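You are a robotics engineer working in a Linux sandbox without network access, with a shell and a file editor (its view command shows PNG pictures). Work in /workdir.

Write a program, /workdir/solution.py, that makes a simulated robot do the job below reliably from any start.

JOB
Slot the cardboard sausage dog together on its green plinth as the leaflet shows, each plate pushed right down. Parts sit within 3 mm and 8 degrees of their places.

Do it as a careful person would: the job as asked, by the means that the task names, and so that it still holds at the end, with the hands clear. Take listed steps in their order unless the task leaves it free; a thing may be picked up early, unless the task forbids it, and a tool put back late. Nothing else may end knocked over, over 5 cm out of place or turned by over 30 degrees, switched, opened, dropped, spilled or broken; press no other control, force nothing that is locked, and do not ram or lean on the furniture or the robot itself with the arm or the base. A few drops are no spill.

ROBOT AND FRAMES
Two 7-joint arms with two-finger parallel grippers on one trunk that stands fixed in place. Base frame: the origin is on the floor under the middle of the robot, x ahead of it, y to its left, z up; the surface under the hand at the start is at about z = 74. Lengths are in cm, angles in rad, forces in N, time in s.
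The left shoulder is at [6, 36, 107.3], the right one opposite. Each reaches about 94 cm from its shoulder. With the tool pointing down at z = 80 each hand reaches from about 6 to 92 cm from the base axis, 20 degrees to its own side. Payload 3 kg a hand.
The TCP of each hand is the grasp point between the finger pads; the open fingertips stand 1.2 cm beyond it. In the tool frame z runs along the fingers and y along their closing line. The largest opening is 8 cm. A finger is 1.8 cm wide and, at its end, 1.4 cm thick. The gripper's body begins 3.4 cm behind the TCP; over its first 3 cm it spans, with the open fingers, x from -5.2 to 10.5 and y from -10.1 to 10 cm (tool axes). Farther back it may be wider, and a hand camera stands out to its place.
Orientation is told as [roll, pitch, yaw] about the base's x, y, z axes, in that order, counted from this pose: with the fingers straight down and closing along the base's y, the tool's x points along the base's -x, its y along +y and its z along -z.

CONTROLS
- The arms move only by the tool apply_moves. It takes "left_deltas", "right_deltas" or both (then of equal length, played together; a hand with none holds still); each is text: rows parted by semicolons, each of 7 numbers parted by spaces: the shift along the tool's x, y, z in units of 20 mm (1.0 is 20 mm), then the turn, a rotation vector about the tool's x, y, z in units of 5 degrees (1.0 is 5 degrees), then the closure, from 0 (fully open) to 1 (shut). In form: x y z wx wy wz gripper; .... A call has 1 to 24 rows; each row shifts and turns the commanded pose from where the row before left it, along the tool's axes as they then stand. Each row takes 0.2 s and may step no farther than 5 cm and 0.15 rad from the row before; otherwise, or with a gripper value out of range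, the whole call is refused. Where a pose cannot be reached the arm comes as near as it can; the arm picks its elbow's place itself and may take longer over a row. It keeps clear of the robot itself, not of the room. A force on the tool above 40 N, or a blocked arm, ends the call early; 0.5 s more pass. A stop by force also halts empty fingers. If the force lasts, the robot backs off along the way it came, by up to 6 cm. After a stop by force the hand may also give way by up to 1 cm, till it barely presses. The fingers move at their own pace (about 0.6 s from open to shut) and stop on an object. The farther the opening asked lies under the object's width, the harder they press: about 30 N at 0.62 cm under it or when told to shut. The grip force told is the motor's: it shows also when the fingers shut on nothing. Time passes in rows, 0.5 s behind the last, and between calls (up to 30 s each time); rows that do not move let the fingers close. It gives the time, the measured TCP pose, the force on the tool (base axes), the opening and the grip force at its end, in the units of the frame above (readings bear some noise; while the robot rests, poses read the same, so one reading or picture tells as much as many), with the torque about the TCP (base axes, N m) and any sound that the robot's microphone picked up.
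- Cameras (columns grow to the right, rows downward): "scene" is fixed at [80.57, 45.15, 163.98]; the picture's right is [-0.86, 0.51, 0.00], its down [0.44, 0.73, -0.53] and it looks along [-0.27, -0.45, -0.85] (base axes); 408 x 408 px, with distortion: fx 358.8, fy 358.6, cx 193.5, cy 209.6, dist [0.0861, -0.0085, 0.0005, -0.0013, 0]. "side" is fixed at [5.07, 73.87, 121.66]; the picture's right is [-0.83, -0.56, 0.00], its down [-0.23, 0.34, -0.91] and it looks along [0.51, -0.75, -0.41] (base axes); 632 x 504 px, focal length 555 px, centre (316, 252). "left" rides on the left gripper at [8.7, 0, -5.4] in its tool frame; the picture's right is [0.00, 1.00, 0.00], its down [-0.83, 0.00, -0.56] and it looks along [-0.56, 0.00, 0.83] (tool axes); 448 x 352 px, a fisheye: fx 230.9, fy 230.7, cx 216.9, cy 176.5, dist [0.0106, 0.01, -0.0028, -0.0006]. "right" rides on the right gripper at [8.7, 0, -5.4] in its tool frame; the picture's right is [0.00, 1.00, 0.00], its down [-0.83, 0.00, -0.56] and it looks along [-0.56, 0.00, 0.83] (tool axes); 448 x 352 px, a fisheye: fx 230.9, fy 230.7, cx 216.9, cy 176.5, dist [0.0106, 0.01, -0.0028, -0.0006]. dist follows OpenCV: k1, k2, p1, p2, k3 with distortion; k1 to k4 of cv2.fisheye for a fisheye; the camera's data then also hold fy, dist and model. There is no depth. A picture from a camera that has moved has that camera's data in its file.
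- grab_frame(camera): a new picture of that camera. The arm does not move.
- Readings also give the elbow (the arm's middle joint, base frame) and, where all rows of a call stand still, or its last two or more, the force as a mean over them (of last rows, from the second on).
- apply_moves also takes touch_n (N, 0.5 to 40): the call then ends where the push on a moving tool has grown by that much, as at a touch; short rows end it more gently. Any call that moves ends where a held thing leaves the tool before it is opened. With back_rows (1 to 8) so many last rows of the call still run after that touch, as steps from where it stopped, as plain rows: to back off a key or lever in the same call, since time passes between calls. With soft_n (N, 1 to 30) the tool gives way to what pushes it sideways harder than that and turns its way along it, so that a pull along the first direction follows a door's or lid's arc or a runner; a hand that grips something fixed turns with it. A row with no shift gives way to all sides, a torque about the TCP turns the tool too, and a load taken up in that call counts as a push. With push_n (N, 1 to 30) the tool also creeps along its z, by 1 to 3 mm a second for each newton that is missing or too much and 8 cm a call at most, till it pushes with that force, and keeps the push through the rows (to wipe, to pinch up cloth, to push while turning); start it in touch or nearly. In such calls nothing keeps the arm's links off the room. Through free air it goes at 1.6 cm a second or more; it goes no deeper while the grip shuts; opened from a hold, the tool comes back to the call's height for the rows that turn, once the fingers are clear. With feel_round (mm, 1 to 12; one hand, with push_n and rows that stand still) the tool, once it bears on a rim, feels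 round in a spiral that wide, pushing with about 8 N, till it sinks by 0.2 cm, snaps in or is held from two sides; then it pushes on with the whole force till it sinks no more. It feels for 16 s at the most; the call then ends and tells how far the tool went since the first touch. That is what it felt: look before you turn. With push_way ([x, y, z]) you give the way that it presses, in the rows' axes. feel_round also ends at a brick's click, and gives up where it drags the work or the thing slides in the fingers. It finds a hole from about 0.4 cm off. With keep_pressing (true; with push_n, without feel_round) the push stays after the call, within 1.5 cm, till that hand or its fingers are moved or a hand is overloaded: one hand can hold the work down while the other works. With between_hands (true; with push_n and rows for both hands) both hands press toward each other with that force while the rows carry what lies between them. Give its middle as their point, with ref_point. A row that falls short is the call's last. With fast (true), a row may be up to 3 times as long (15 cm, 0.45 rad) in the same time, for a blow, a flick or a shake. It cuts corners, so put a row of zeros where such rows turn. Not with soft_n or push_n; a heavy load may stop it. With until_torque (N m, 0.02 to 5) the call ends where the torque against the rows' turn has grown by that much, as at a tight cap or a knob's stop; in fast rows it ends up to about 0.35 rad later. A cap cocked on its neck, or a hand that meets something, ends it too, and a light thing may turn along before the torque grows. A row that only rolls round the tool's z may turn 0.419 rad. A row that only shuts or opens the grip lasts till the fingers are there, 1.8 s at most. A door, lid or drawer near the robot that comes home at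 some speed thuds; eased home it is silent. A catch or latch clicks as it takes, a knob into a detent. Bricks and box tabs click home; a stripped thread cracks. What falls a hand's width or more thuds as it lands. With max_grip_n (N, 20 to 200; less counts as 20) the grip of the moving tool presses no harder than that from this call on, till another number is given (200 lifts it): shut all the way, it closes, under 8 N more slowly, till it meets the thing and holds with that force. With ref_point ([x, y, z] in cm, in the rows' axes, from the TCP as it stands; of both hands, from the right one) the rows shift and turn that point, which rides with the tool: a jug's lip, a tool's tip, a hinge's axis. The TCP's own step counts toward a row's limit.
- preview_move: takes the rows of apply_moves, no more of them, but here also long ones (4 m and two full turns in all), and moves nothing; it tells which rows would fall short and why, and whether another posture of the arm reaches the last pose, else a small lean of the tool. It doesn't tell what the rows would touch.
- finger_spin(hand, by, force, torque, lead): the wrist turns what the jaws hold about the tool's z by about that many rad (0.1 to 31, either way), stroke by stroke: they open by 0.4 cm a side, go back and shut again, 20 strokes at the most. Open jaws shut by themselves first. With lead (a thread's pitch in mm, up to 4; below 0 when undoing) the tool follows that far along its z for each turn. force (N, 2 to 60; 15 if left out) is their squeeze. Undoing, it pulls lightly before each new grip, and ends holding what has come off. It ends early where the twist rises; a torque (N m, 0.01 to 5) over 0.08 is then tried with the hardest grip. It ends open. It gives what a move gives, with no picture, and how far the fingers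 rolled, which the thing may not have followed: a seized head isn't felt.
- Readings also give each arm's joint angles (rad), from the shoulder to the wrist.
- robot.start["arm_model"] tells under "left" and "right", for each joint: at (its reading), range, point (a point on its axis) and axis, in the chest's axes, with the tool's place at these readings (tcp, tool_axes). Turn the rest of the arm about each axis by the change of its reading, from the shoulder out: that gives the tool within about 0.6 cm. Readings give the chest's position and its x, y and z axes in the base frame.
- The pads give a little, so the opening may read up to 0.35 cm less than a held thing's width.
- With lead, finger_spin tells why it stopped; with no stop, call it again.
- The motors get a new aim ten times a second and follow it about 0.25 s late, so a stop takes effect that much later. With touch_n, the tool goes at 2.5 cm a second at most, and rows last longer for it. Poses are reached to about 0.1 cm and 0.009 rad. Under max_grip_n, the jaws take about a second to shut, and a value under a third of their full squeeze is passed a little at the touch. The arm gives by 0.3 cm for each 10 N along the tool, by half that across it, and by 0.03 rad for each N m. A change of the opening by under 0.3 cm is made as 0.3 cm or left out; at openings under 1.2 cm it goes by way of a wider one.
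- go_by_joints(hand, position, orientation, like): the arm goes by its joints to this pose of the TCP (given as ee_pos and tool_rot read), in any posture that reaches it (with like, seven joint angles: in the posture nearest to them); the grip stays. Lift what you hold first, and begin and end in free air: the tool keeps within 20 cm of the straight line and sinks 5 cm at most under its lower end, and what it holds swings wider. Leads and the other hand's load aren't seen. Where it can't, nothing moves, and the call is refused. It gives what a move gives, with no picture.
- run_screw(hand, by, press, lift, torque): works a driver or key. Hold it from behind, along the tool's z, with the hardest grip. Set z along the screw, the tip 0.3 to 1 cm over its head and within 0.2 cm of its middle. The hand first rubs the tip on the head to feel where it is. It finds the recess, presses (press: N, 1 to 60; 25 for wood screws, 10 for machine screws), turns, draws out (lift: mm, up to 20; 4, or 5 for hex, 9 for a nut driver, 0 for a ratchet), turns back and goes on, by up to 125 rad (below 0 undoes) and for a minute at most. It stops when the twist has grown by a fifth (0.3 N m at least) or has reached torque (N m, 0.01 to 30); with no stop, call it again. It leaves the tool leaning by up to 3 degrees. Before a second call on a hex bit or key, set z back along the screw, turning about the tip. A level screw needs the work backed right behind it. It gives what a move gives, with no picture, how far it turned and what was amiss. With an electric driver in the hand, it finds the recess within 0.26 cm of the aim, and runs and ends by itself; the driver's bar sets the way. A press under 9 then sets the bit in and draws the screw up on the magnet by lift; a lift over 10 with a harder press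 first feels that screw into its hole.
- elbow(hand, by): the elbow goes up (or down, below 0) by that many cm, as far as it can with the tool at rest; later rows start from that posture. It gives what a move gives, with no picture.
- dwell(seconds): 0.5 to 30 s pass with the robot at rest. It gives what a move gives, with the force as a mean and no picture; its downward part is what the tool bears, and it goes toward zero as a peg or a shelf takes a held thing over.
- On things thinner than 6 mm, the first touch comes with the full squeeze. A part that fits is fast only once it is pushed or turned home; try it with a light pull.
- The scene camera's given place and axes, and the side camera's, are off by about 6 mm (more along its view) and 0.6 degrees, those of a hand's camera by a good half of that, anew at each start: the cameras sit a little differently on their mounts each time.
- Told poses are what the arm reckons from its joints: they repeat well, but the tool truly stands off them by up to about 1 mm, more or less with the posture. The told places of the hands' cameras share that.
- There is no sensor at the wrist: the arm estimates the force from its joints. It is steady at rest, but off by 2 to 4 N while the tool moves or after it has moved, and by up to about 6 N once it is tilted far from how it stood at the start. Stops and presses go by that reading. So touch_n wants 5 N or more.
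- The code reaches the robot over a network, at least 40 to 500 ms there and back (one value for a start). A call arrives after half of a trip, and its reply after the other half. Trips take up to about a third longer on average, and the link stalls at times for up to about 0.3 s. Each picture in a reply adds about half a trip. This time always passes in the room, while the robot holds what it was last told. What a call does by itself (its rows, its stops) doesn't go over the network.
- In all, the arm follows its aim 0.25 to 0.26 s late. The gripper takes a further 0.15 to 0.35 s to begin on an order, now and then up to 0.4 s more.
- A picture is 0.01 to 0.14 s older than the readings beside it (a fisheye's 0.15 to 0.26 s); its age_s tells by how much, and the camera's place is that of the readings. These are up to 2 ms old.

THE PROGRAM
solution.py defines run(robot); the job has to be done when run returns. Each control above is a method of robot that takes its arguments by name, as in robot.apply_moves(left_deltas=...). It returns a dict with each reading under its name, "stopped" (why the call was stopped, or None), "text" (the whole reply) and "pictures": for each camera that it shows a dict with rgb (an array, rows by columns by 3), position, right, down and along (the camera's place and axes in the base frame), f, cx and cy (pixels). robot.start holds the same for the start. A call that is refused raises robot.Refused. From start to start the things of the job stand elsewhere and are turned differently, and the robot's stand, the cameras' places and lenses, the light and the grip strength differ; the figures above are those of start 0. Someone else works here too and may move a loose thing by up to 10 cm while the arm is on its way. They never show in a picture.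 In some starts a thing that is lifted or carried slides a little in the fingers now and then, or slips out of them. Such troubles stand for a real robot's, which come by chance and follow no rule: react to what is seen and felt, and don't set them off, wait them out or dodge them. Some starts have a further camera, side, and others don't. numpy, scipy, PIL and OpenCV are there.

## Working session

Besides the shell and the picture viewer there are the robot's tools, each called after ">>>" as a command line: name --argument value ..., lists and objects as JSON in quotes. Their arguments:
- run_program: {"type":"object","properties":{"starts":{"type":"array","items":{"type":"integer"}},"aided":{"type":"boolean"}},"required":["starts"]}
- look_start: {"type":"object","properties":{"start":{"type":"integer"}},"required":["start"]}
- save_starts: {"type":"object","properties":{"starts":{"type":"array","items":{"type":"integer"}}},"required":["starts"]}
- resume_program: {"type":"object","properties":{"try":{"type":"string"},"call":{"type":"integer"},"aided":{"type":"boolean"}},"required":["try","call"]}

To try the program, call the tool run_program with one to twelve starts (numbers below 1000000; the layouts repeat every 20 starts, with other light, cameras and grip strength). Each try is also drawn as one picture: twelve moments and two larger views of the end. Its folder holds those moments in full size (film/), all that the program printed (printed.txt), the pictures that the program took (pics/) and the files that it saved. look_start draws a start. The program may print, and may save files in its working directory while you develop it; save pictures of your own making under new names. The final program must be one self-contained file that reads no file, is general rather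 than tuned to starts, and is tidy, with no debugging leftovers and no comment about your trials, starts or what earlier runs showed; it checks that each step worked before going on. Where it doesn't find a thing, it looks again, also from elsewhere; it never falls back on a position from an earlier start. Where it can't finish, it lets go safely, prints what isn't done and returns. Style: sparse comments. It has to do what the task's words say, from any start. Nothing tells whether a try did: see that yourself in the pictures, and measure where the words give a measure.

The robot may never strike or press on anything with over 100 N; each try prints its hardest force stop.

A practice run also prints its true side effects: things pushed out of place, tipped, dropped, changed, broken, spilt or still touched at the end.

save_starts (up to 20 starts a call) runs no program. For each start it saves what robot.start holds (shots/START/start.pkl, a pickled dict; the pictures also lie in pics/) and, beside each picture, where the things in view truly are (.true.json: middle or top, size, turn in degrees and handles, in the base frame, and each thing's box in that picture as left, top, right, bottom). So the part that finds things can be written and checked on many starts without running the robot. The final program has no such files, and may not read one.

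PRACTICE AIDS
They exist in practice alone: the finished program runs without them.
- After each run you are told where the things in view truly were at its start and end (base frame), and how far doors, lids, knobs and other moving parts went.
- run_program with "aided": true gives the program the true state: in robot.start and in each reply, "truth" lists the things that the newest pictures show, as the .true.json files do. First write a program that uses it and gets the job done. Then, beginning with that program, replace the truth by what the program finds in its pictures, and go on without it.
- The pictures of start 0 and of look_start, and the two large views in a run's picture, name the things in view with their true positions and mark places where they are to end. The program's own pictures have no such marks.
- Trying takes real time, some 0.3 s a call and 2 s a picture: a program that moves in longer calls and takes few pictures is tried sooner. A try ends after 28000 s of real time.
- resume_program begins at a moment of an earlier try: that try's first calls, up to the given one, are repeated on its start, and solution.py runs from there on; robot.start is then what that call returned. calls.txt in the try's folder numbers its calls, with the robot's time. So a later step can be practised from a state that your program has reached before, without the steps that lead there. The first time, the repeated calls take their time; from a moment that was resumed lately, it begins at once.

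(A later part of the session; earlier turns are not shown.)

```bash
cd /workdir && cat src/b_vision.py src/c_find.py
```

```text
# ---------------------------------------------------------------- seeing

def log_colour(rgb):
    x = np.log(np.maximum(rgb, 0) + 12.0)
    return np.stack([x[..., 0] - x[..., 1], x[..., 2] - x[..., 1], x.mean(-1)], -1)


class Camera:
    """What is known of a hand's camera: its told place, how it sits off that, and the mat's colour in it."""

    def __init__(self, picture, tool):
        self.place = carry(inv(tool), picture['position'])
        self.mount = np.zeros(6)
        self.mat = None


class View:
    def __init__(self, picture, camera, tool, opening):
        self.picture, self.camera, self.tool, self.opening = picture, camera, tool, opening
        self.rgb = np.asarray(picture['rgb'], np.float32)
        self.told_eye = carry(tool, camera.place)
        self.told_axes = np.array([picture[k] for k in ('right', 'down', 'along')], float)
        self.colours = log_colour(cv2.GaussianBlur(self.rgb, (0, 0), 0.7))
        self.maps = {}
        c = self.colours
        mat = c[(c[..., 0] < -0.03) & (c[..., 1] > 0) & (c[..., 1] < 0.3) & (c[..., 2] > 3.9)]
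        self.mat = np.median(mat, 0) if len(mat) > 4000 else camera.mat
        if self.mat is None:
            self.mat = np.array([-0.08, 0.06, np.median(c[..., 2])])
        if camera.mat is None and len(mat) > 4000:
            camera.mat = self.mat
        self.clear = self.clear_of_hand()

    @property
    def eye(self):
        return self.told_eye + self.camera.mount[:3] @ self.told_axes

    @property
    def axes(self):
        return Rotation.from_rotvec(self.camera.mount[3:]).as_matrix() @ self.told_axes

    def project(self, P):
        q = (P - self.eye) @ self.axes.T
        pic, k = self.picture, self.picture['dist']
        r = np.hypot(q[..., 0], q[..., 1]) + 1e-9
        a = np.minimum(np.arctan2(r, q[..., 2]), 1.5)
        a2 = a * a
        s = a * (1 + a2 * (k[0] + a2 * (k[1] + a2 * (k[2] + a2 * k[3])))) / r
        return np.stack([pic['f'] * q[..., 0] * s + pic['cx'], pic['fy'] * q[..., 1] * s + pic['cy']], -1)

    def clear_of_hand(self):
        h, w = self.rgb.shape[:2]
        clear = np.zeros((h, w), np.float32)
        cv2.circle(clear, (w // 2, h // 2), int(0.53 * w), 1, -1)
        clear[:4] = clear[-24:] = clear[:, :4] = clear[:, -4:] = 0
        bar = self.project(carry(self.tool, grid([3.2], np.arange(-12, 13), -3.4)))
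        cv2.fillPoly(clear, [np.vstack([bar, (w, h), (0, h)]).round().astype(np.int32)], 0)
        for side in (1, -1):
            for stations in (((1.35, -0.06, 1.6), (-1.1, -0.06, 1.9)), ((-0.6, 0.5, 1.9), (-3.6, 0.8, 3.4))):
                corners = [(x, side * (self.opening / 2 + y), z)
                           for z, *ys in stations for y in ys for x in (-1.15, 1.15)]
                hull = cv2.convexHull(self.project(carry(self.tool, corners)).round().astype(np.int32))
                cv2.fillConvexPoly(clear, hull, 0)
        return clear

    def clear_of(self, plates):
        clear = self.clear.copy()
        for part, z in product(plates, (-0.25, 0, 0.25)):
            ring = self.project(part.hull + z * part.T[:3, 2]).round().astype(np.int32)
            cv2.fillPoly(clear, [ring], 0)
            cv2.polylines(clear, [ring], True, 0, 2)
        return clear

    def like(self, colour):
        if colour not in self.maps:
            mean, spread = COLOURS[colour]
            d2 = np.sum(((self.colours - self.mat - mean) / spread) ** 2, -1)
            self.maps[colour] = (1 / (1 + (d2 / 5) ** 2)).astype(np.float32)
        return self.maps[colour]

    @staticmethod
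    def sample(image, uv, how=cv2.INTER_LINEAR):
        grid = uv.astype(np.float32).reshape(-1, 2)
        n = len(grid)
        grid = np.vstack([grid, np.zeros((-n % 512 + 512, 2), np.float32)]).reshape(-1, 512, 2)
        out = cv2.remap(image, grid, None, how, borderValue=0)
        return out.reshape(-1, *image.shape[2:])[:n].reshape(*uv.shape[:-1], *image.shape[2:])

    def outline(self, part, others=()):
        """The part's silhouette points that should show: in its own frame, in the picture, and their normals."""
        P, T, N = part.shape.edges(carry(inv(part.T), self.eye))
        keep = P[:, 1] > part.sunk if part.sunk else np.ones(len(P), bool)
        P, T, N = P[keep], T[keep], N[keep]
        uv = self.project(carry(part.T, P))
        t = self.project(carry(part.T, P + 0.01 * T)) - uv
        length = np.linalg.norm(t, axis=1) + 1e-9
        n = np.c_[-t[:, 1], t[:, 0]] / length[:, None]
        n *= np.sign(np.sum(n * (self.project(carry(part.T, P + 0.01 * N)) - uv), 1))[:, None]
        keep = (self.sample(self.clear, uv) > 0.99) & (length > 0.015)
        beside = carry(part.T, P + 0.04 * N)
        for other in (part, *(o for o in others if o is not part)):
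            back = inv(other.T)
            keep &= ~other.shape.hides(carry(back, beside), carry(back, self.eye))
        return P[keep], uv[keep], n[keep]

    def find_edges(self, uv, n, reach, colour=None, sign=0):
        """The offset of the best colour step along each normal, and whether there is one."""
        d = np.arange(-reach - 3, reach + 3.01, 0.5)
        line = uv[:, None] + d[None, :, None] * n[:, None]
        t = np.c_[-n[:, 1], n[:, 0]][:, None]
        profile = sum(self.sample(self.rgb, line + k * t, cv2.INTER_CUBIC) for k in (-0.8, 0, 0.8)) / 3
        slope = 2 * gaussian_filter1d(profile, 1.4, axis=1, order=1)
        step = np.linalg.norm(slope, axis=2)
        good = (abs(d) <= reach) & (step > 2.5) & (step >= np.roll(step, 1, 1)) & (step > np.roll(step, -1, 1))
        score = np.sqrt(step) * np.exp(-0.5 * (d / reach) ** 2)
        if sign:
            good &= sign * slope.sum(2) > 0
        if colour:
            like = self.sample(self.like(colour), line)
            inner, outer = np.roll(like, 4, 1), np.roll(like, -4, 1)
            good &= inner > 0.2
            score *= inner * (1.3 - outer)
            if colour in ('plinth', 'wood'):
                good &= (outer < 0.3) | (slope.sum(2) < 0)
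            if colour == 'cream':
                good &= step > 0.06 * profile.mean(2)
        i, rows = np.clip((score * good).argmax(1), 1, len(d) - 2), np.arange(len(uv))
        a, b, c = (step[rows, i + k] for k in (-1, 0, 1))
        return d[i] + 0.25 * (a - c) / np.minimum(a - 2 * b + c, -1e-6), good[rows, i]

    def match(self, part, others, reach):
        """Silhouette points, the picture's edges next to them, their normals, and how many should show."""
        P, uv, n = self.outline(part, others)
        if not len(P):
            return P, uv, n, 0
        offset, ok = self.find_edges(uv, n, reach, part.shape.colour)
        return P[ok], (uv + offset[:, None] * n)[ok], n[ok], len(P)


def misfit(view, T, match):
    P, uv, n, _ = match
    return np.sum((view.project(carry(T, P)) - uv) * n, 1)


def faces(view, part):
    """Whether the view shows the part from the side; edge on, its outline is not to be trusted."""
    eye = carry(inv(part.T), view.eye)
    return abs(eye[2]) > 0.2 * np.linalg.norm(eye)


def match_all(views, parts, others, reach):
    return [(v, p, v.match(p, [*parts, *others], reach)) for v in views for p in parts if faces(v, p)]


def agreement(views, parts, others=()):
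    """The share of the parts' silhouettes that the pictures bear out."""
    matches = match_all(views, parts, others, 2)
    hits = sum(np.sum(abs(misfit(v, p.T, m)) < 1.0) for v, p, m in matches)
    return hits / max(sum(m[3] for _, _, m in matches), 25)


def shown(views, part, others):
    """How many points of the part's outline the views should show from close by."""
    return sum(len(v.outline(part, others)[0]) for v in views if faces(v, part) and np.linalg.norm(v.eye - part.p) < 35)


def fit(views, parts, spread, others=(), reaches=(5, 3, 2, 1.5), frame=None):
    """Moves the parts as one onto the pictures' edges; spread is the freedom along and about the frame's axes."""
    frame = parts[0].T if frame is None else frame
    starts = {p: inv(frame) @ p.T for p in parts}
    spread, x = np.array(spread, float), np.zeros(6)

    def placed(x):
        return frame @ pose(x[:3] * spread[:3], x[3:] * spread[3:])

    for reach in reaches:
        matches = match_all(views, parts, others, reach)

        def errors(x):
            T = placed(x)
            return np.concatenate([[], *(misfit(v, T @ starts[p], m) for v, p, m in matches)])

        for _ in range(4):
            r = errors(x)
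            J = np.stack([(errors(x + 1e-3 * e) - r) / 1e-3 for e in np.eye(6)], 1)
            w = 1.5 / (1 + (r / (0.3 * reach)) ** 2)
            x = x - np.linalg.solve(J.T @ (J * w[:, None]) + np.eye(6), J.T @ (w * r) + x)
        for p in parts:
            p.T = placed(x) @ starts[p]
    return agreement(views, parts, others)


# ---------------------------------------------------------------- finding

class Survey:
    """Colour likeness over the table top, level by level, averaged over several views."""
    STEP = 0.3
    XS, YS = np.arange(28, 96, STEP), np.arange(-54, 66, STEP)

    def __init__(self, views, heights, colours, known=(), alike=False):
        clear = [v.clear_of(known) for v in views]
        X, Y = np.meshgrid(self.XS, self.YS, indexing='ij')
        self.like = {c: np.zeros((len(heights), *X.shape), np.float32) for c in colours}
        for k, z in enumerate(heights):
            P, total = np.stack([X, Y, 0 * X + z], -1), 0.7 if alike else 0.02
            for v, mask in zip(views, clear):
                uv = v.project(P)
                d2 = (P - v.eye) ** 2
                weight = np.minimum(900 / d2.sum(-1), 1) if alike else 2000 * (d2[..., 0] + 4) / d2.sum(-1) ** 2
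                weight = weight * v.sample(mask, uv)
                total = total + weight
                for c in colours:
                    self.like[c][k] += weight * v.sample(v.like(c), uv)
            for c in colours:
                self.like[c][k] /= total

    def best(self, colour, pattern, yaws, count):
        """The best places (score, x, y, yaw) of a pattern of rows (x, y, level, weight)."""
        pad = int(np.hypot(pattern[:, 0], pattern[:, 1]).max() / self.STEP) + 2
        like = np.pad(self.like[colour], ((0, 0), (pad, pad), (pad, pad)))
        nx, ny = len(self.XS), len(self.YS)
        top, turn = np.full((nx, ny), -1, np.float32), np.zeros((nx, ny))
        for yaw in yaws:
            cells = np.round(pattern[:, :2] @ flat((0, 0, 0), yaw)[:2, :2].T / self.STEP).astype(int) + pad
            score = np.zeros((nx, ny), np.float32)
            for (i, j), k, w in zip(cells, pattern[:, 2].astype(int), pattern[:, 3].astype(np.float32)):
                score += w * like[k, i:i + nx, j:j + ny]
            turn[score > top] = yaw
            top = np.maximum(top, score)
        out = []
        for _ in range(count):
            i, j = np.unravel_index(top.argmax(), top.shape)
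            out.append((top[i, j], self.XS[i], self.YS[j], turn[i, j]))
            top[max(i - 6, 0):i + 7, max(j - 6, 0):j + 7] = -1
        return [c for c in out if c[0] > 0.12]


def signed(rows, inside, outside):
    weight = inside / inside.sum() - outside / outside.sum()
    return np.c_[rows, weight][weight != 0]


def find_board(views, shape, top, others):
    hx, hy = shape.size[:2] / 2
    P = grid(np.linspace(-hx - 0.8, hx + 0.8, 23), (-hy - 0.8, 0.7 - hy, -hy / 3, hy / 3, hy - 0.7, hy + 0.8))
    inside = (abs(P[:, 0]) < hx) & (abs(P[:, 1]) < hy)
    survey = Survey(views, [top], [shape.colour])
    for _, x, y, yaw in survey.best(shape.colour, signed(P, inside, ~inside), np.radians(np.arange(-180, 0, 3)), 2):
        board = Part(shape, flat((x, y, top), yaw))
        if fit(views, [board], (1, 1, 1, 0.01, 0.01, 0.1), others, (8, 5, 3, 2, 2)) > 0.35:
            board.T = flat(board.p, yaw_of(board.T))
            return board
    return None


LEVELS = np.arange(1.4, 10.1, 0.5)
STANDING = (0.5, 0.15, 0.5, 0.02, 0.1, 0.005)


def coloured_places(survey, shape, yaws, count):
    """Where the colour of a standing plate fills its outline and not the ring around it."""
    step = 0.9 if shape is BODY else 0.4
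    xs = np.arange(shape.low[0] - 1, shape.outline[:, 0].max() + 1.2, step)
    x, level = (a.ravel() for a in np.meshgrid(xs, np.arange(len(LEVELS))))
    ring = np.linspace(0, 2 * np.pi, 12, endpoint=False)
    P, ring = np.c_[x, LEVELS[level] - 0.4][:, None], np.c_[np.cos(ring), np.sin(ring)]
    inside = shape.covers(P + 0.2 * ring).all(1)
    outside = shape.covers(P + 1.0 * ring).any(1) & ~shape.covers(P + 0.45 * ring).any(1)
    return survey.best(shape.colour, signed(np.c_[x, 0 * x, level], inside, outside), yaws, count)


def vacant_places(plates):
    """Places in the racks that are not accounted for: the fourth corners of three neighbouring plates."""
    taken, out = [p.p for p in plates], []
    for plate in plates:
        near = [q - plate.p for q in taken[:len(plates)] if 3 < np.linalg.norm(q - plate.p) < 10]
        for u, w in combinations(near, 2):
            p = plate.p + u + w
            if abs(u @ w) < 10 and all(np.linalg.norm(p - q) > 3 for q in taken):
                taken.append(p)
                out.append((0, *p[:2], yaw_of(plate.T)))
    return out


def places_along(grooves, near):
    """Places in the grooves, close to a point."""
    places = [(0, *carry(T, (x, 0, 0))[:2], yaw_of(T)) for T in grooves for x in np.arange(-4.4, 4.4, 0.55)]
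    return [p for p in places if np.linalg.norm(p[1:3] - near[:2]) < 10]


def confirm(views, shape, places, foot, count, others, least=0.6):
    """Up to count plates of a shape whose outlines show at the given places (score, x, y, yaw)."""
    ranked, found = [], []
    for score, x, y, yaw in places:
        part = Part(shape, upright((x, y, foot), yaw), sunk=1.2)
        near = sorted((v for v in views if faces(v, part) and len(v.outline(part)[0]) > 20),
                      key=lambda v: np.linalg.norm(v.eye - part.p))[:3]
        if near and (seen := fit(near, [part], STANDING, others, (3, 2, 1.5))) > least:
            ranked.append((score + seen, part))
    for _, part in sorted(ranked, key=lambda r: -r[0]):
        if len(found) < count and all(np.linalg.norm((part.p - o.p)[:2]) > 2.5 for o in [*others, *found]):
            found.append(part)
    return found


def stray_poses(like, origin, shape):
    """Poses in which a plate fills a volume of colour likeness best, found by climbing from random ones."""
    rng = np.random.default_rng(0)
    points = np.vstack([rng.choice(shape.face, 60), rng.choice(shape.ring(0.6), 40)]) - shape.centre
    weights = np.repeat([1 / 60, -0.8 / 40], [60, 40])
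    like = np.pad(like.transpose(1, 2, 0), 1)

    def score(p, R):
        cells = ((p[:, None] + points @ R.as_matrix().transpose(0, 2, 1) - origin) / Survey.STEP + 1.5).astype(int)
        return like[tuple(np.clip(cells, 0, np.array(like.shape) - 1).T)].T @ weights

    cells = np.argwhere(like > 0.6 * like.max())
    if not len(cells):
        return []
    R = Rotation.random(60000, rng)
    p = origin + Survey.STEP * (rng.choice(cells, len(R)) - 1) - R.apply(rng.choice(points[:60], len(R)))
    best, radius = score(p, R), np.linalg.norm(points, axis=1).mean()
    for count, size in zip(np.geomspace(8000, 300, 120).astype(int), np.geomspace(0.7, 0.1, 120)):
        keep = np.argsort(-best)[:count]
        p, R, best = p[keep], R[keep], best[keep]
        q = p + rng.normal(0, size / 2, p.shape)
        S = R * Rotation.from_rotvec(rng.normal(0, size / np.array([2.5, radius, radius]), p.shape))
        new = score(q, S)
        better = new > best
        p[better], best[better] = q[better], new[better]
        R = Rotation.from_quat(np.where(better[:, None], S.as_quat(), R.as_quat()))
    out = []
    for i in np.argsort(-best):
        T = pose(p[i], R[i].as_rotvec())
        if best[i] > 0.1 and all(np.linalg.norm(p[i] - X[:3, 3]) > 2 or abs(T[:3, 2] @ X[:3, 2]) < 0.9 for X in out):
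            out.append(T)
            note('   cand', best[i], T[:3, 3], T[:3, 2]) if len(out) < 7 else 0  # DBG
    return [T @ pose(-shape.centre) for T in out[:6]]


def fit_stray(views, part, others, reaches):
    frame = part.T @ pose(part.shape.centre)
    return fit(views, [part], (0.5, 0.5, 0.5, 0.15, 0.15, 0.15), others, reaches, frame)


def find_stray(views, shape, floor, others):
    """A plate that stands, leans or lies anywhere, or None."""
    heights = floor + np.arange(0.2, 17, Survey.STEP)
    like = Survey(views, heights, [shape.colour], others, alike=True).like[shape.colour]
    ranked = []
    for T in stray_poses(like, np.array([Survey.XS[0], Survey.YS[0], heights[0]]), shape):
        for k in range(1 if shape is BODY else 8):
            part = Part(shape, T @ about(shape.centre, k * np.pi / 4 * UP), stray=True)
            ranked.append((fit_stray(views, part, others, (8, 5, 3, 2)), part))
        note('   fits', np.array([r[0] for r in ranked[-8:]]))  # DBG
        if max(r[0] for r in ranked) > 0.75:
            break
    seen, part = max(ranked, key=lambda r: r[0], default=(0, None))
    return part if seen > (0.62 if shape is MUZZLE else 0.5) else None


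def calibrate(views, plinth):
    """Finds how the camera sits from views of the plinth and of the shut fingers; gives the worst view's share."""
    camera, shut = views[0].camera, next(v for v in views if v.opening < 0.3)
    along = np.linspace(-0.6, 0.6, 12)
    pads = [(0.9, y, 0.95) for y in along] + [(0.9, 0.86 * s, z) for s in (1, -1) for z in along]
    pads, outward = carry(shut.tool, pads), np.repeat([(0.0, -1.0), (1.0, 0.0), (-1.0, 0.0)], len(along), 0)
    x = np.r_[camera.mount, plinth.p, yaw_of(plinth.T)]
    prior = np.r_[0.4, 0.4, 0.5, 0.01, 0.01, 0.01]

    def put(x):
        camera.mount, plinth.T = x[:6], flat(x[6:9], x[9])

    for reach in (14, 9, 5, 3, 2, 1.5):
        put(x)
        matches = [v.match(plinth, (), reach) for v in views]
        uv = shut.project(pads)
        offset, ok = shut.find_edges(uv, outward, reach + 3, sign=1)
        edges = uv + offset[:, None] * outward
        ok[len(along):] &= reach <= 5

        def errors(x):
            put(x)
            return np.concatenate([*(misfit(v, plinth.T, m) for v, m in zip(views, matches)),
                                   np.sum((shut.project(pads) - edges) * outward, 1)[ok], 0.3 * x[:6] / prior])

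        x = least_squares(errors, x, loss='cauchy', f_scale=reach / 4, x_scale=np.r_[prior, 1, 1, 1, 0.1]).x
    put(x)
    return min(agreement([v], [plinth]) for v in views)
```

```bash
cd /workdir && cat src/d_arm.py && sed -n 1,330p src/e_job.py
```

```text
# ---------------------------------------------------------------- moving

def clearance(tool, opening, points):
    """How far the hand stays from the points."""
    q, w = carry(inv(tool), points), opening / 2
    q[:, 1] = abs(q[:, 1])
    boxes = (((-0.9, w, -4), (0.9, w + 1.5, TIP)), ((-1.1, w, -4), (1.1, w + 2.4, -0.4)),
             ((-3.3, -1, -12), (3.3, 10.2, -3.4)), ((0, -1, -12), (10.5, 2.5, -3.4)), ((-5.5, -1, -25), (5.5, 5.5, -9)))
    return min(np.maximum(low - q, q - high).max(1).min(initial=9) for low, high in boxes)


class Arm:
    REACH = 69.5

    def __init__(self, robot, side):
        self.robot, self.side = robot, side
        self.sign = 1 if side == 'left' else -1
        self.read(robot.start)
        self.camera = Camera(robot.start['pictures'][side], self.T)
        self.aim = self.T
        self.closure = float(np.clip(1 - self.opening / 8, 0, 1))
        self.shoulder = np.array(robot.start['arm_model'][side]['point'][0]) + robot.start['chest position']
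        self.load = None

    def read(self, reply):
        self.T = tool_down(reply[self.side + '_ee_pos'], 0)
        self.T[:3, :3] = Rotation.from_euler('xyz', reply[self.side + '_tool_rot']).as_matrix() @ self.T[:3, :3]
        self.opening = reply[self.side + '_gripper_width']
        self.stop = reply.get('stopped') or next((key for key in reply if 'out of reach' in key), None)
        self.force = np.array(reply[self.side + '_contact_force'])  # DBG

    @property
    def p(self):
        return self.T[:3, 3]

    def stretch(self, T):
        """How far the wrist would be from the shoulder; the arm is straight at 72."""
        d = carry(inv(T), self.shoulder) + 20.7 * UP
        return np.hypot(d[2], np.hypot(d[0], d[1]) - 8.8)

    def within_reach(self, T, stretch=67):
        """The pose, drawn in towards the shoulder as far as need be."""
        way = (self.shoulder - T[:3, 3]) * (1, 1, 0)
        while self.stretch(T) > stretch:
            T = shifted(T, way / np.linalg.norm(way))
        return T

    def steps(self, goals, stride):
        """Poses from the present aim through the goals; the wrist turns the way that its joint allows."""
        T, out = self.aim, []
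        middle = -self.sign * 1.1
        for goal in goals:
            a, b = (middle + wrap(heading(X) - middle) for X in (T, goal))
            lean = turn_of(inv(T) @ pose(turn=(a - b) * UP) @ goal)
            shift = goal[:3, 3] - T[:3, 3]
            n = int(max(np.linalg.norm(shift) / stride, (abs(b - a) + np.linalg.norm(lean)) / 0.14)) + 1
            for k in np.arange(1, n + 1) / n:
                X = pose(turn=k * (b - a) * UP) @ T @ pose(turn=k * lean)
                X[:3, 3] = T[:3, 3] + k * shift
                out.append(X)
            T = goal
        return out

    def move(self, *goals, stride=4.0, rest=0, **options):
        """Goes through the goals; tells whether it got there without a stop."""
        path = self.steps(goals, stride)
        path += [path[-1] if path else self.aim] * rest
        for i in range(0, len(path), 24):
            rows = []
            for T in path[i:i + 24]:
                d = inv(self.aim) @ T
                rows.append(' '.join(f'{v:.5f}' for v in (*d[:3, 3] / 2, *np.degrees(turn_of(d)) / 5, self.closure)))
                self.aim = T
            self.read(self.robot.apply_moves(**{self.side + '_deltas': '; '.join(rows)}, **options))
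            if self.stop:
                self.aim = self.T
            if self.load and (self.opening < 0.2 or 'left the tool' in str(self.stop)):
                part, self.load = self.load, None
                raise Trouble(f'the {part.shape.name} slipped out of the fingers', self.p)
            if self.stop:
                return False
        return True

    def go(self, *goals, **options):
        if not self.move(*goals, **options):
            raise Trouble(f'the {self.side} arm was stopped: {self.stop}')

    def settle(self, goal, point=(0, 0, 0)):
        """Brings a point of the tool to where the goal has it, against the play in the joints."""
        for _ in range(4):
            error = carry(goal, point) - carry(self.T, point)
            twist = turn_of(inv(self.T) @ goal)
            if np.linalg.norm(error[:2]) < 0.045 and abs(error[2]) < 0.12 and np.linalg.norm(twist) < 0.008:
                break
            twist *= 0.6 * (np.linalg.norm(twist) > 0.006)
            self.go(shifted(self.aim @ about(point, twist), 0.6 * error))
        self.aim = goal
        self.settled = (_, error, turn_of(inv(self.T) @ goal))  # DBG

    def set_opening(self, width, **options):
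        self.closure = 1 - width / 8
        if width:
            self.load = None
        self.move(rest=2, **options)

    def shut_on(self, part, low, high, **options):
        """Shuts the fingers; they have to stop at an opening between low and high."""
        before = self.opening
        self.set_opening(0, **options)
        if not low < self.opening < high:
            self.set_opening(before)
            self.go(raised(self.aim, 3))
            raise Trouble(f'the fingers missed the {part.shape.name}', part.p)

    def look(self):
        picture = self.robot.grab_frame(camera=self.side)['pictures'][self.side]
        if self.load:
            self.load.T = self.T @ self.load.held
        return View(picture, self.camera, self.T, self.opening)


# ---------------------------------------------------------------- grips and seats

FLIP = pose(turn=(0, np.pi, 0))
# how a plate is held: the fingers' offset from its middle, and how far they reach down over it
HOLDS = {LEG: (0, 3.0), BODY: (-1.2, 2.8), RED: (0, 2.15), YELLOW: (0, 1.85), BLUE: (0, 1.65), COLLAR: (1.4, 2.6),
         HEAD: (0, 2.2), MUZZLE: (1.35, 2.0), NOSE: (1.35, 1.4), EAR: (0, 1.7)}


def grip_of(shape, hold=None):
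    """The tool's pose in the frame of the plate that it holds."""
    offset, depth = hold or HOLDS[shape]
    top = 4.2 if shape is BODY else shape.height
    grip = pose((offset, top - depth + TIP, 0), (np.pi / 2, 0, 0))
    return FLIP @ grip if shape is BODY else grip


def top_of(part, aside=0.0):
    """The tool's pose with its fingertips on a standing plate."""
    return levelled(part.T) @ pose((0, part.shape.height + TIP, aside), (np.pi / 2, 0, 0))


def grips_on(part):
    """Ways to take a plate from above, however it lies: (merit, kind, tool pose, opening).

    The kinds: by its 'faces', by its 'sides' so that the other hand can take it over, or by any other 'edges'.
    """
    shape, (across, up, normal) = part.shape, part.T[:3, :3].T
    slope = np.arccos(min(abs(normal[2]), 1))
    middle = carry(part.T, (-1.2, 2.1, 0)) if shape is BODY else part.centre
    if slope < 0.2:
        way = -across if shape is BODY else up
        kinds = ['sides' if slope < 0.1 else 'edges', 'edges', 'edges', 'edges']
    else:
        way = np.cross(normal, UP)
        kinds = ['faces' if slope > 0.75 else None, 'edges'] * 2
    points = carry(part.T, np.vstack([shape.face + z * UP for z in (-THICK / 2, THICK / 2)]))
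    for k, kind in enumerate(kinds):
        frame = flat(middle, np.arctan2(way[1], way[0]) + k * np.pi / 2)
        P = carry(inv(frame), points)
        first = -9.6 if shape is BODY and kind == 'sides' else 0
        for aside, depth, margin in product((0, 0.6, -0.6, 1.3, -1.3), (2.2, 1.3), (1.6, 0.9)):
            Q = P[abs(P[:, 0] - first - aside) < 0.9]
            if not kind or not len(Q) or (kind != 'faces' and abs(aside) > 0.7):
                continue
            top = Q[:, 2].max()
            tip = top - depth if kind == 'faces' else max(Q[:, 2].min(), -0.9, top - 4.2)
            y = Q[Q[:, 2] >= tip, 1]
            if np.ptp(y) + margin <= 8:
                merit = 0.15 * (depth + margin - abs(aside)) - 0.6 * (kind == 'edges')
                tool = frame @ tool_down((first + aside, (y.min() + y.max()) / 2, tip + TIP), 0)
                yield merit, kind, tool, np.ptp(y) + margin


class Seat:
    """A plate's place on its host, and the heights above it at which the plate meets something on the way down.

    It is caught at stops[0] if it is off along its width, at stops[1] if it is off through its thickness and at
    stops[2] if both. At release the fingers have to let go; they then press on it, aside from its middle.
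    """

    def __init__(self, shape, host, place, stops, release=0.0, aside=0.0):
        self.shape, self.host, self.place = shape, host, place
        self.stops, self.release, self.aside = stops, release, aside
        self.free = max(min(stops) - 0.5, release + 0.2)

    def way_in(self, height):
        """The plate's poses on the way down from a height, relative to its place."""
        return pose((0, height, 0)), pose((0, self.release or -0.3, 0))

    def offsets(self, height):
        """What to try when the plate is caught at a height; nothing if it should not have met anything there."""
        near = [abs(height - stop) < 0.35 for stop in self.stops]
        ways = [way for way, hit in zip(((1, 0, 0), (0, 0, 1)), near) if hit or near[2]]
        return [step * np.array(way) for size in (0.12, 0.24) for way in ways for step in (size, -size)]


class Socket(Seat):
    """A leg's slot in the plinth. It has no lead-in, so the leg goes in corner first and is then set straight."""

    def __init__(self, x):
        super().__init__(LEG, PLINTH, upright((x, 0, -1.0), -np.pi / 2), (1.0, 1.0, 1.6))
        self.free = 0.35

    def way_in(self, height):
        corner = ((-0.4, 1.3, 0.2), (-0.4, 0.55, 0.2), (0.03, 0.55, 0.2), (0.12, 0.55, 0), (0.08, -0.3, 0))
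        return [pose((x, y, 0)) @ about((2.8, 0, 0), -tilt * UP) for x, y, tilt in corner]

    def offsets(self, height):
        return [np.array((0, 0, z)) for z in (0.12, -0.12, 0.24, -0.24) if height < 1.9]


def crossing(shape, host, slot, release, aside=0.0):
    x, end, mouth = host.slots[slot]
    depth = shape.slots[0][1]
    return Seat(shape, host, pose((x, end - depth, 0), (0, -np.pi / 2, 0)),
                (depth, mouth - end, depth + mouth - end), release, aside)


SEATS = [
    Socket(-9.6),
    Socket(9.6),
    Seat(BODY, PLINTH, upright((0, 0, 2.8), 0), (2.0, 3.0, 5.0)),
    *(crossing(shape, BODY, 6 + k, 1.65 if k < 2 else 1.25)
      for k, shape in enumerate((RED, YELLOW, RED, YELLOW, BLUE, YELLOW, BLUE))),
    crossing(COLLAR, BODY, 3, 0.4, -1.1),
    crossing(HEAD, BODY, 2, 1.85),
    crossing(MUZZLE, BODY, 1, 0.4, 1.0),
    crossing(NOSE, BODY, 0, 0.35),
    crossing(EAR, HEAD, 1, 1.15),
    crossing(EAR, HEAD, 2, 1.15),
]
ATTEMPTS = 14
SPINE, LAST_RIB, OVERHANGING = SEATS[2], SEATS[9], SEATS[10:]


# ---------------------------------------------------------------- the job

class Job:
    def __init__(self, robot):
        self.arms = self.left, self.right = Arm(robot, 'left'), Arm(robot, 'right')
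        self.floor, self.middle = 74.3, 0.0
        self.plinth = self.holder = None
        self.waiting, self.dog, self.grooves = [], {}, []
        self.rows = None
        self.steadied = self.room_made = False

    @property
    def plates(self):
        return [*self.waiting, *self.dog.values()]

    @property
    def missing(self):
        known = [p.shape for p in (*self.plates, self.left.load, self.right.load) if p]
        return {shape: n - known.count(shape) for shape, n in KIT.items() if n > known.count(shape)}

    def other(self, arm):
        return self.right if arm is self.left else self.left

    def host(self, seat):
        return next((p for p in (self.plinth, self.holder, *self.dog.values()) if p and p.shape is seat.host), None)

    def target(self, seat):
        return self.host(seat).T @ seat.place

    def obstacles(self, but=None):
        """Points on the plates, the boards, the racks and the leaflet behind them."""
        points = [p.hull for p in (*self.plates, self.plinth, self.holder) if p and p is not but]
        for T in self.grooves:
            tops = grid(np.linspace(-4.5, 4.5, 10), np.linspace(-6, 6, 13), self.floor + 1.4)
            tops = carry(flat((*T[:2, 3], 0), yaw_of(T)), tops)
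            points.append(tops[(tops[:, 0] > self.rows[0] - 1.6) & (tops[:, 0] < self.rows[1] + 1.6)])
        for z in range(0, 24, 2):
            points.append(grid([self.rows[1] + 7 + 0.25 * z], self.middle + np.arange(-20, 21), self.floor + z))
        return np.vstack(points)

    # ------------------------------------------------------------ getting about

    def height_between(self, arm, a, b):
        """The tool height at which the hand and its load, should that slide, pass over all between two places."""
        if not self.plates:
            return self.floor + 15
        P = np.vstack([p.hull for p in self.plates])
        way = (b - a)[:2]
        along = np.clip((P - a)[:, :2] @ way / (way @ way + 1e-9), 0, 1)
        distance = np.linalg.norm((P - a)[:, :2] - np.outer(along, way), axis=1)
        zones = [(12.5, -2.0), (max(arm.opening, 8 - 8 * arm.closure) / 2 + 3.5, TIP + 1.5)]
        if arm.load:
            Q = carry(arm.load.held, arm.load.shape.hull)
            zones.append((np.hypot(Q[:, 0], Q[:, 1]).max() + 1.5, Q[:, 2].max() + 3.2))
        return max(P[distance < radius, 2].max(initial=self.floor + 1.8) + above for radius, above in zones)

    def travel(self, arm, goal, **options):
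        here, there = arm.aim[:3, 3], goal[:3, 3]
        z = self.height_between(arm, here, there)
        corners = [raised(T, z - T[2, 3]) for T in (arm.aim, goal) if T[2, 3] < z - 0.05]
        if here[2] > z and there[2] < z - 0.05:
            corners = corners[-1:]
        arm.go(*corners, goal, **options)

    def view_from(self, arm, goal):
        if self.plates:
            goal = raised(goal, max(self.height_between(arm, goal[:3, 3], goal[:3, 3]) - goal[2, 3], 0))
        self.travel(arm, goal, rest=1)
        return arm.look()

    def unsteady(self):
        if self.steadied:
            self.steadied = False
            T = self.right.aim
            self.right.go(raised(T, 2), tool_down(T[:3, 3] + 4 * UP, heading(T)), stride=1)

    def park(self, arm):
        if arm is self.right:
            self.unsteady()
        spot = tool_down((50, arm.sign * 38 + 4, self.floor + 22), -arm.sign * 0.8)
        if np.linalg.norm(arm.p - spot[:3, 3]) > 1:
            self.travel(arm, spot)

    def side_of(self, p):
        """The arm on whose side of the table a place lies, or None for the middle."""
        y = p[1] - self.middle
        return None if abs(y) < 15 else self.left if y > 0 else self.right

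    def nearest(self, p):
        return min(self.arms, key=lambda arm: arm.stretch(tool_down(p, 0)))

    def make_way(self, arm, p=None):
        """Clears the other hand away; the steadying hand stays for work at a place that is far enough from it."""
        if arm is self.right:
            self.unsteady()
        if not self.steadied or p is None or self.side_of(p) is not self.left:
            self.park(self.other(arm))

    # ------------------------------------------------------------ looking round

    def overview(self, arm):
        """Views of one rack and of the holder."""
        x, y, top = self.plinth.p
        spots = ((x - 10, y + 29 * arm.sign), (x - 24, y + 29 * arm.sign), (44, y + 8 * arm.sign))
        return [self.view_from(arm, tool_down((px, py, top + 17), 0)) for px, py in spots]

    def views_round(self, arm, p):
        """Views of a place from several sides."""
        self.make_way(arm)
        if not arm.load:
            arm.go(raised(arm.aim, max(self.floor + 14 - arm.p[2], 0)))
            arm.closure = 1
        spots = [tool_down((p[0] + dx, p[1], self.floor + 16), yaw * arm.sign)
                 for dx, yaw in ((-2, -1.5), (-7, -0.3), (-2, 1.2), (0, -2.7))]
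        return [self.view_from(arm, arm.within_reach(T)) for T in spots]

    def locate(self, shape):
        """Finds the plinth or the holder, from farther and farther around."""
        for x, y, z in ((46, 28, 27.5), (56, 20, 27.5), (50, 16, 34)):
            views = [self.view_from(arm, tool_down((x, arm.sign * y + 4, self.floor + z), 0)) for arm in self.arms]
            board = find_board(views, shape, self.floor + shape.size[2], self.plates)
            if board:
                return board
        raise Trouble(f'the {shape.name} was not found')

    def survey(self):
        self.plinth = self.locate(PLINTH)
        views, tops = [], []
        for arm in self.arms:
            views += self.overview(arm)
            shots = views[-1:]
            x, y, top = self.plinth.p
            for yaw, z in ((-1.57, 17), (-0.8, 14), (0.8, 14)):
                shots.append(self.view_from(arm, arm.within_reach(tool_down((x, y, top + z), yaw * arm.sign), 65)))
            arm.closure = 1
            shots.append(self.view_from(arm, tool_down((x - 6, y, top + 7), 0)))
            arm.closure = 0.75
            seen = calibrate(shots, self.plinth)
            note('cal', seen, arm.camera.mount, self.plinth.p)  # DBG
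            tops.append(self.plinth.p[2])
            self.park(arm)
            if seen < 0.5:
                raise Trouble('the plinth is not where it was seen')
        self.floor = np.mean(tops) - PLINTH.size[2]
        self.take_stock(views)
        note(len(self.waiting), 'parts', [s.name for s in self.missing])  # DBG
        self.grooves = [levelled(p.T) for p in self.waiting if p.shape is not BODY]
        if not self.grooves:
            raise Trouble('the plates were not found')
        x, y, _ = np.array([T[:3, 3] for T in self.grooves]).T
        self.rows, self.middle = (x.min(), x.max()), (y.min() + y.max()) / 2

    def take_stock(self, views):
        """Adds the plates that are still unaccounted for and that the views show standing in grooves."""
        missing = self.missing
        survey = Survey(views, self.floor + LEVELS, {s.colour for s in missing})
        for shape, count in missing.items():
            if shape is MUZZLE:  # it has nearly the colour of the rack
                places = vacant_places([p for p in self.waiting if p.shape is not BODY])
            else:
                yaws = np.radians(np.arange(-102, -77, 2 if shape is BODY else 6))
                places = coloured_places(survey, shape, yaws, count + 5)
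            foot = self.floor + (0.6 if shape is BODY else 0.4)
            found = confirm(views, shape, places, foot, count, self.plates)
            self.waiting += found
            if found and shape is BODY:
                self.holder = Part(HOLDER, flat((*found[0].p[:2], self.floor + HOLDER.size[2]), yaw_of(found[0].T)))

    def measure(self, view, seat, load):
        """Refines the pose of a seat's host in a view from above it; tells whether it is there."""
        host, others = self.host(seat), [*self.plates, load]
        copy = Part(host.shape, host.T)
        others = [p for p in others if p and p is not host]
        if isinstance(host.shape, Board):
            copy.T = flat((*host.p[:2], self.floor + host.shape.size[2]), yaw_of(host.T))
            seen = fit([view], [copy], (0.3, 0.3, 0.04, 0.001, 0.001, 0.03), others)
        elif host.shape is BODY:
            copy.T = upright((*host.p[:2], self.floor + 4.2), yaw_of(host.T))
            seen = fit([view], [copy], (0.3, 0.04, 0.3, 0.004, 0.03, 0.002), others)
        else:
            seen = fit([view], [copy], (0.03, 0.02, 0.03, 0.01, 0.06, 0.015), others, frame=host.T @ pose((0, 2.2, 0)))
        note('  measure', host.shape.name, round(seen, 2), (inv(host.T) @ copy.T)[:3, 3], turn_of(inv(host.T) @ copy.T) * 57.3)  # DBG
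        if seen > 0.35:
            self.relocate(host, copy.T)
        return seen > 0.35

    def relocate(self, thing, T):
        """The plinth and the dog on it move as one."""
        change = T @ inv(thing.T)
        for part in [self.plinth, *self.dog.values()] if thing.shape in (PLINTH, BODY) else [thing]:
            part.T = change @ part.T

    def absent(self, views, part):
        """Whether the views should show a thing where it is believed to be, and do not."""
        copy, others = Part(part.shape, part.T, part.sunk), [p for p in self.plates if p is not part]
        if shown(views, part, others) < 60:
            return False
        seen = fit(views, [copy], (0.2, 0.2, 0.2, 0.02, 0.02, 0.02), others, (4, 2, 1.5))
        note('   present?', part.shape.name, seen) if seen < 0.55 else 0  # DBG
        return seen < 0.35

    def review(self, views, place):
        """Forgets the plates that have gone, and finds the missing ones that the views show."""
        self.waiting = [p for p in self.waiting if not self.absent(views, p)]
        for seat in SEATS[2::-1]:
            if seat in self.dog and len(self.dog) <= 3 and self.absent(views, self.dog[seat]):
                del self.dog[seat]
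        if sum(self.missing.values()) > 2:
            self.take_stock(views)
        if MUZZLE in self.missing:
            places = places_along(self.grooves, place)
            self.waiting += confirm(views, MUZZLE, places, self.floor + 0.4, 1, self.plates, 0.7)
        for shape, count in self.missing.items():
```

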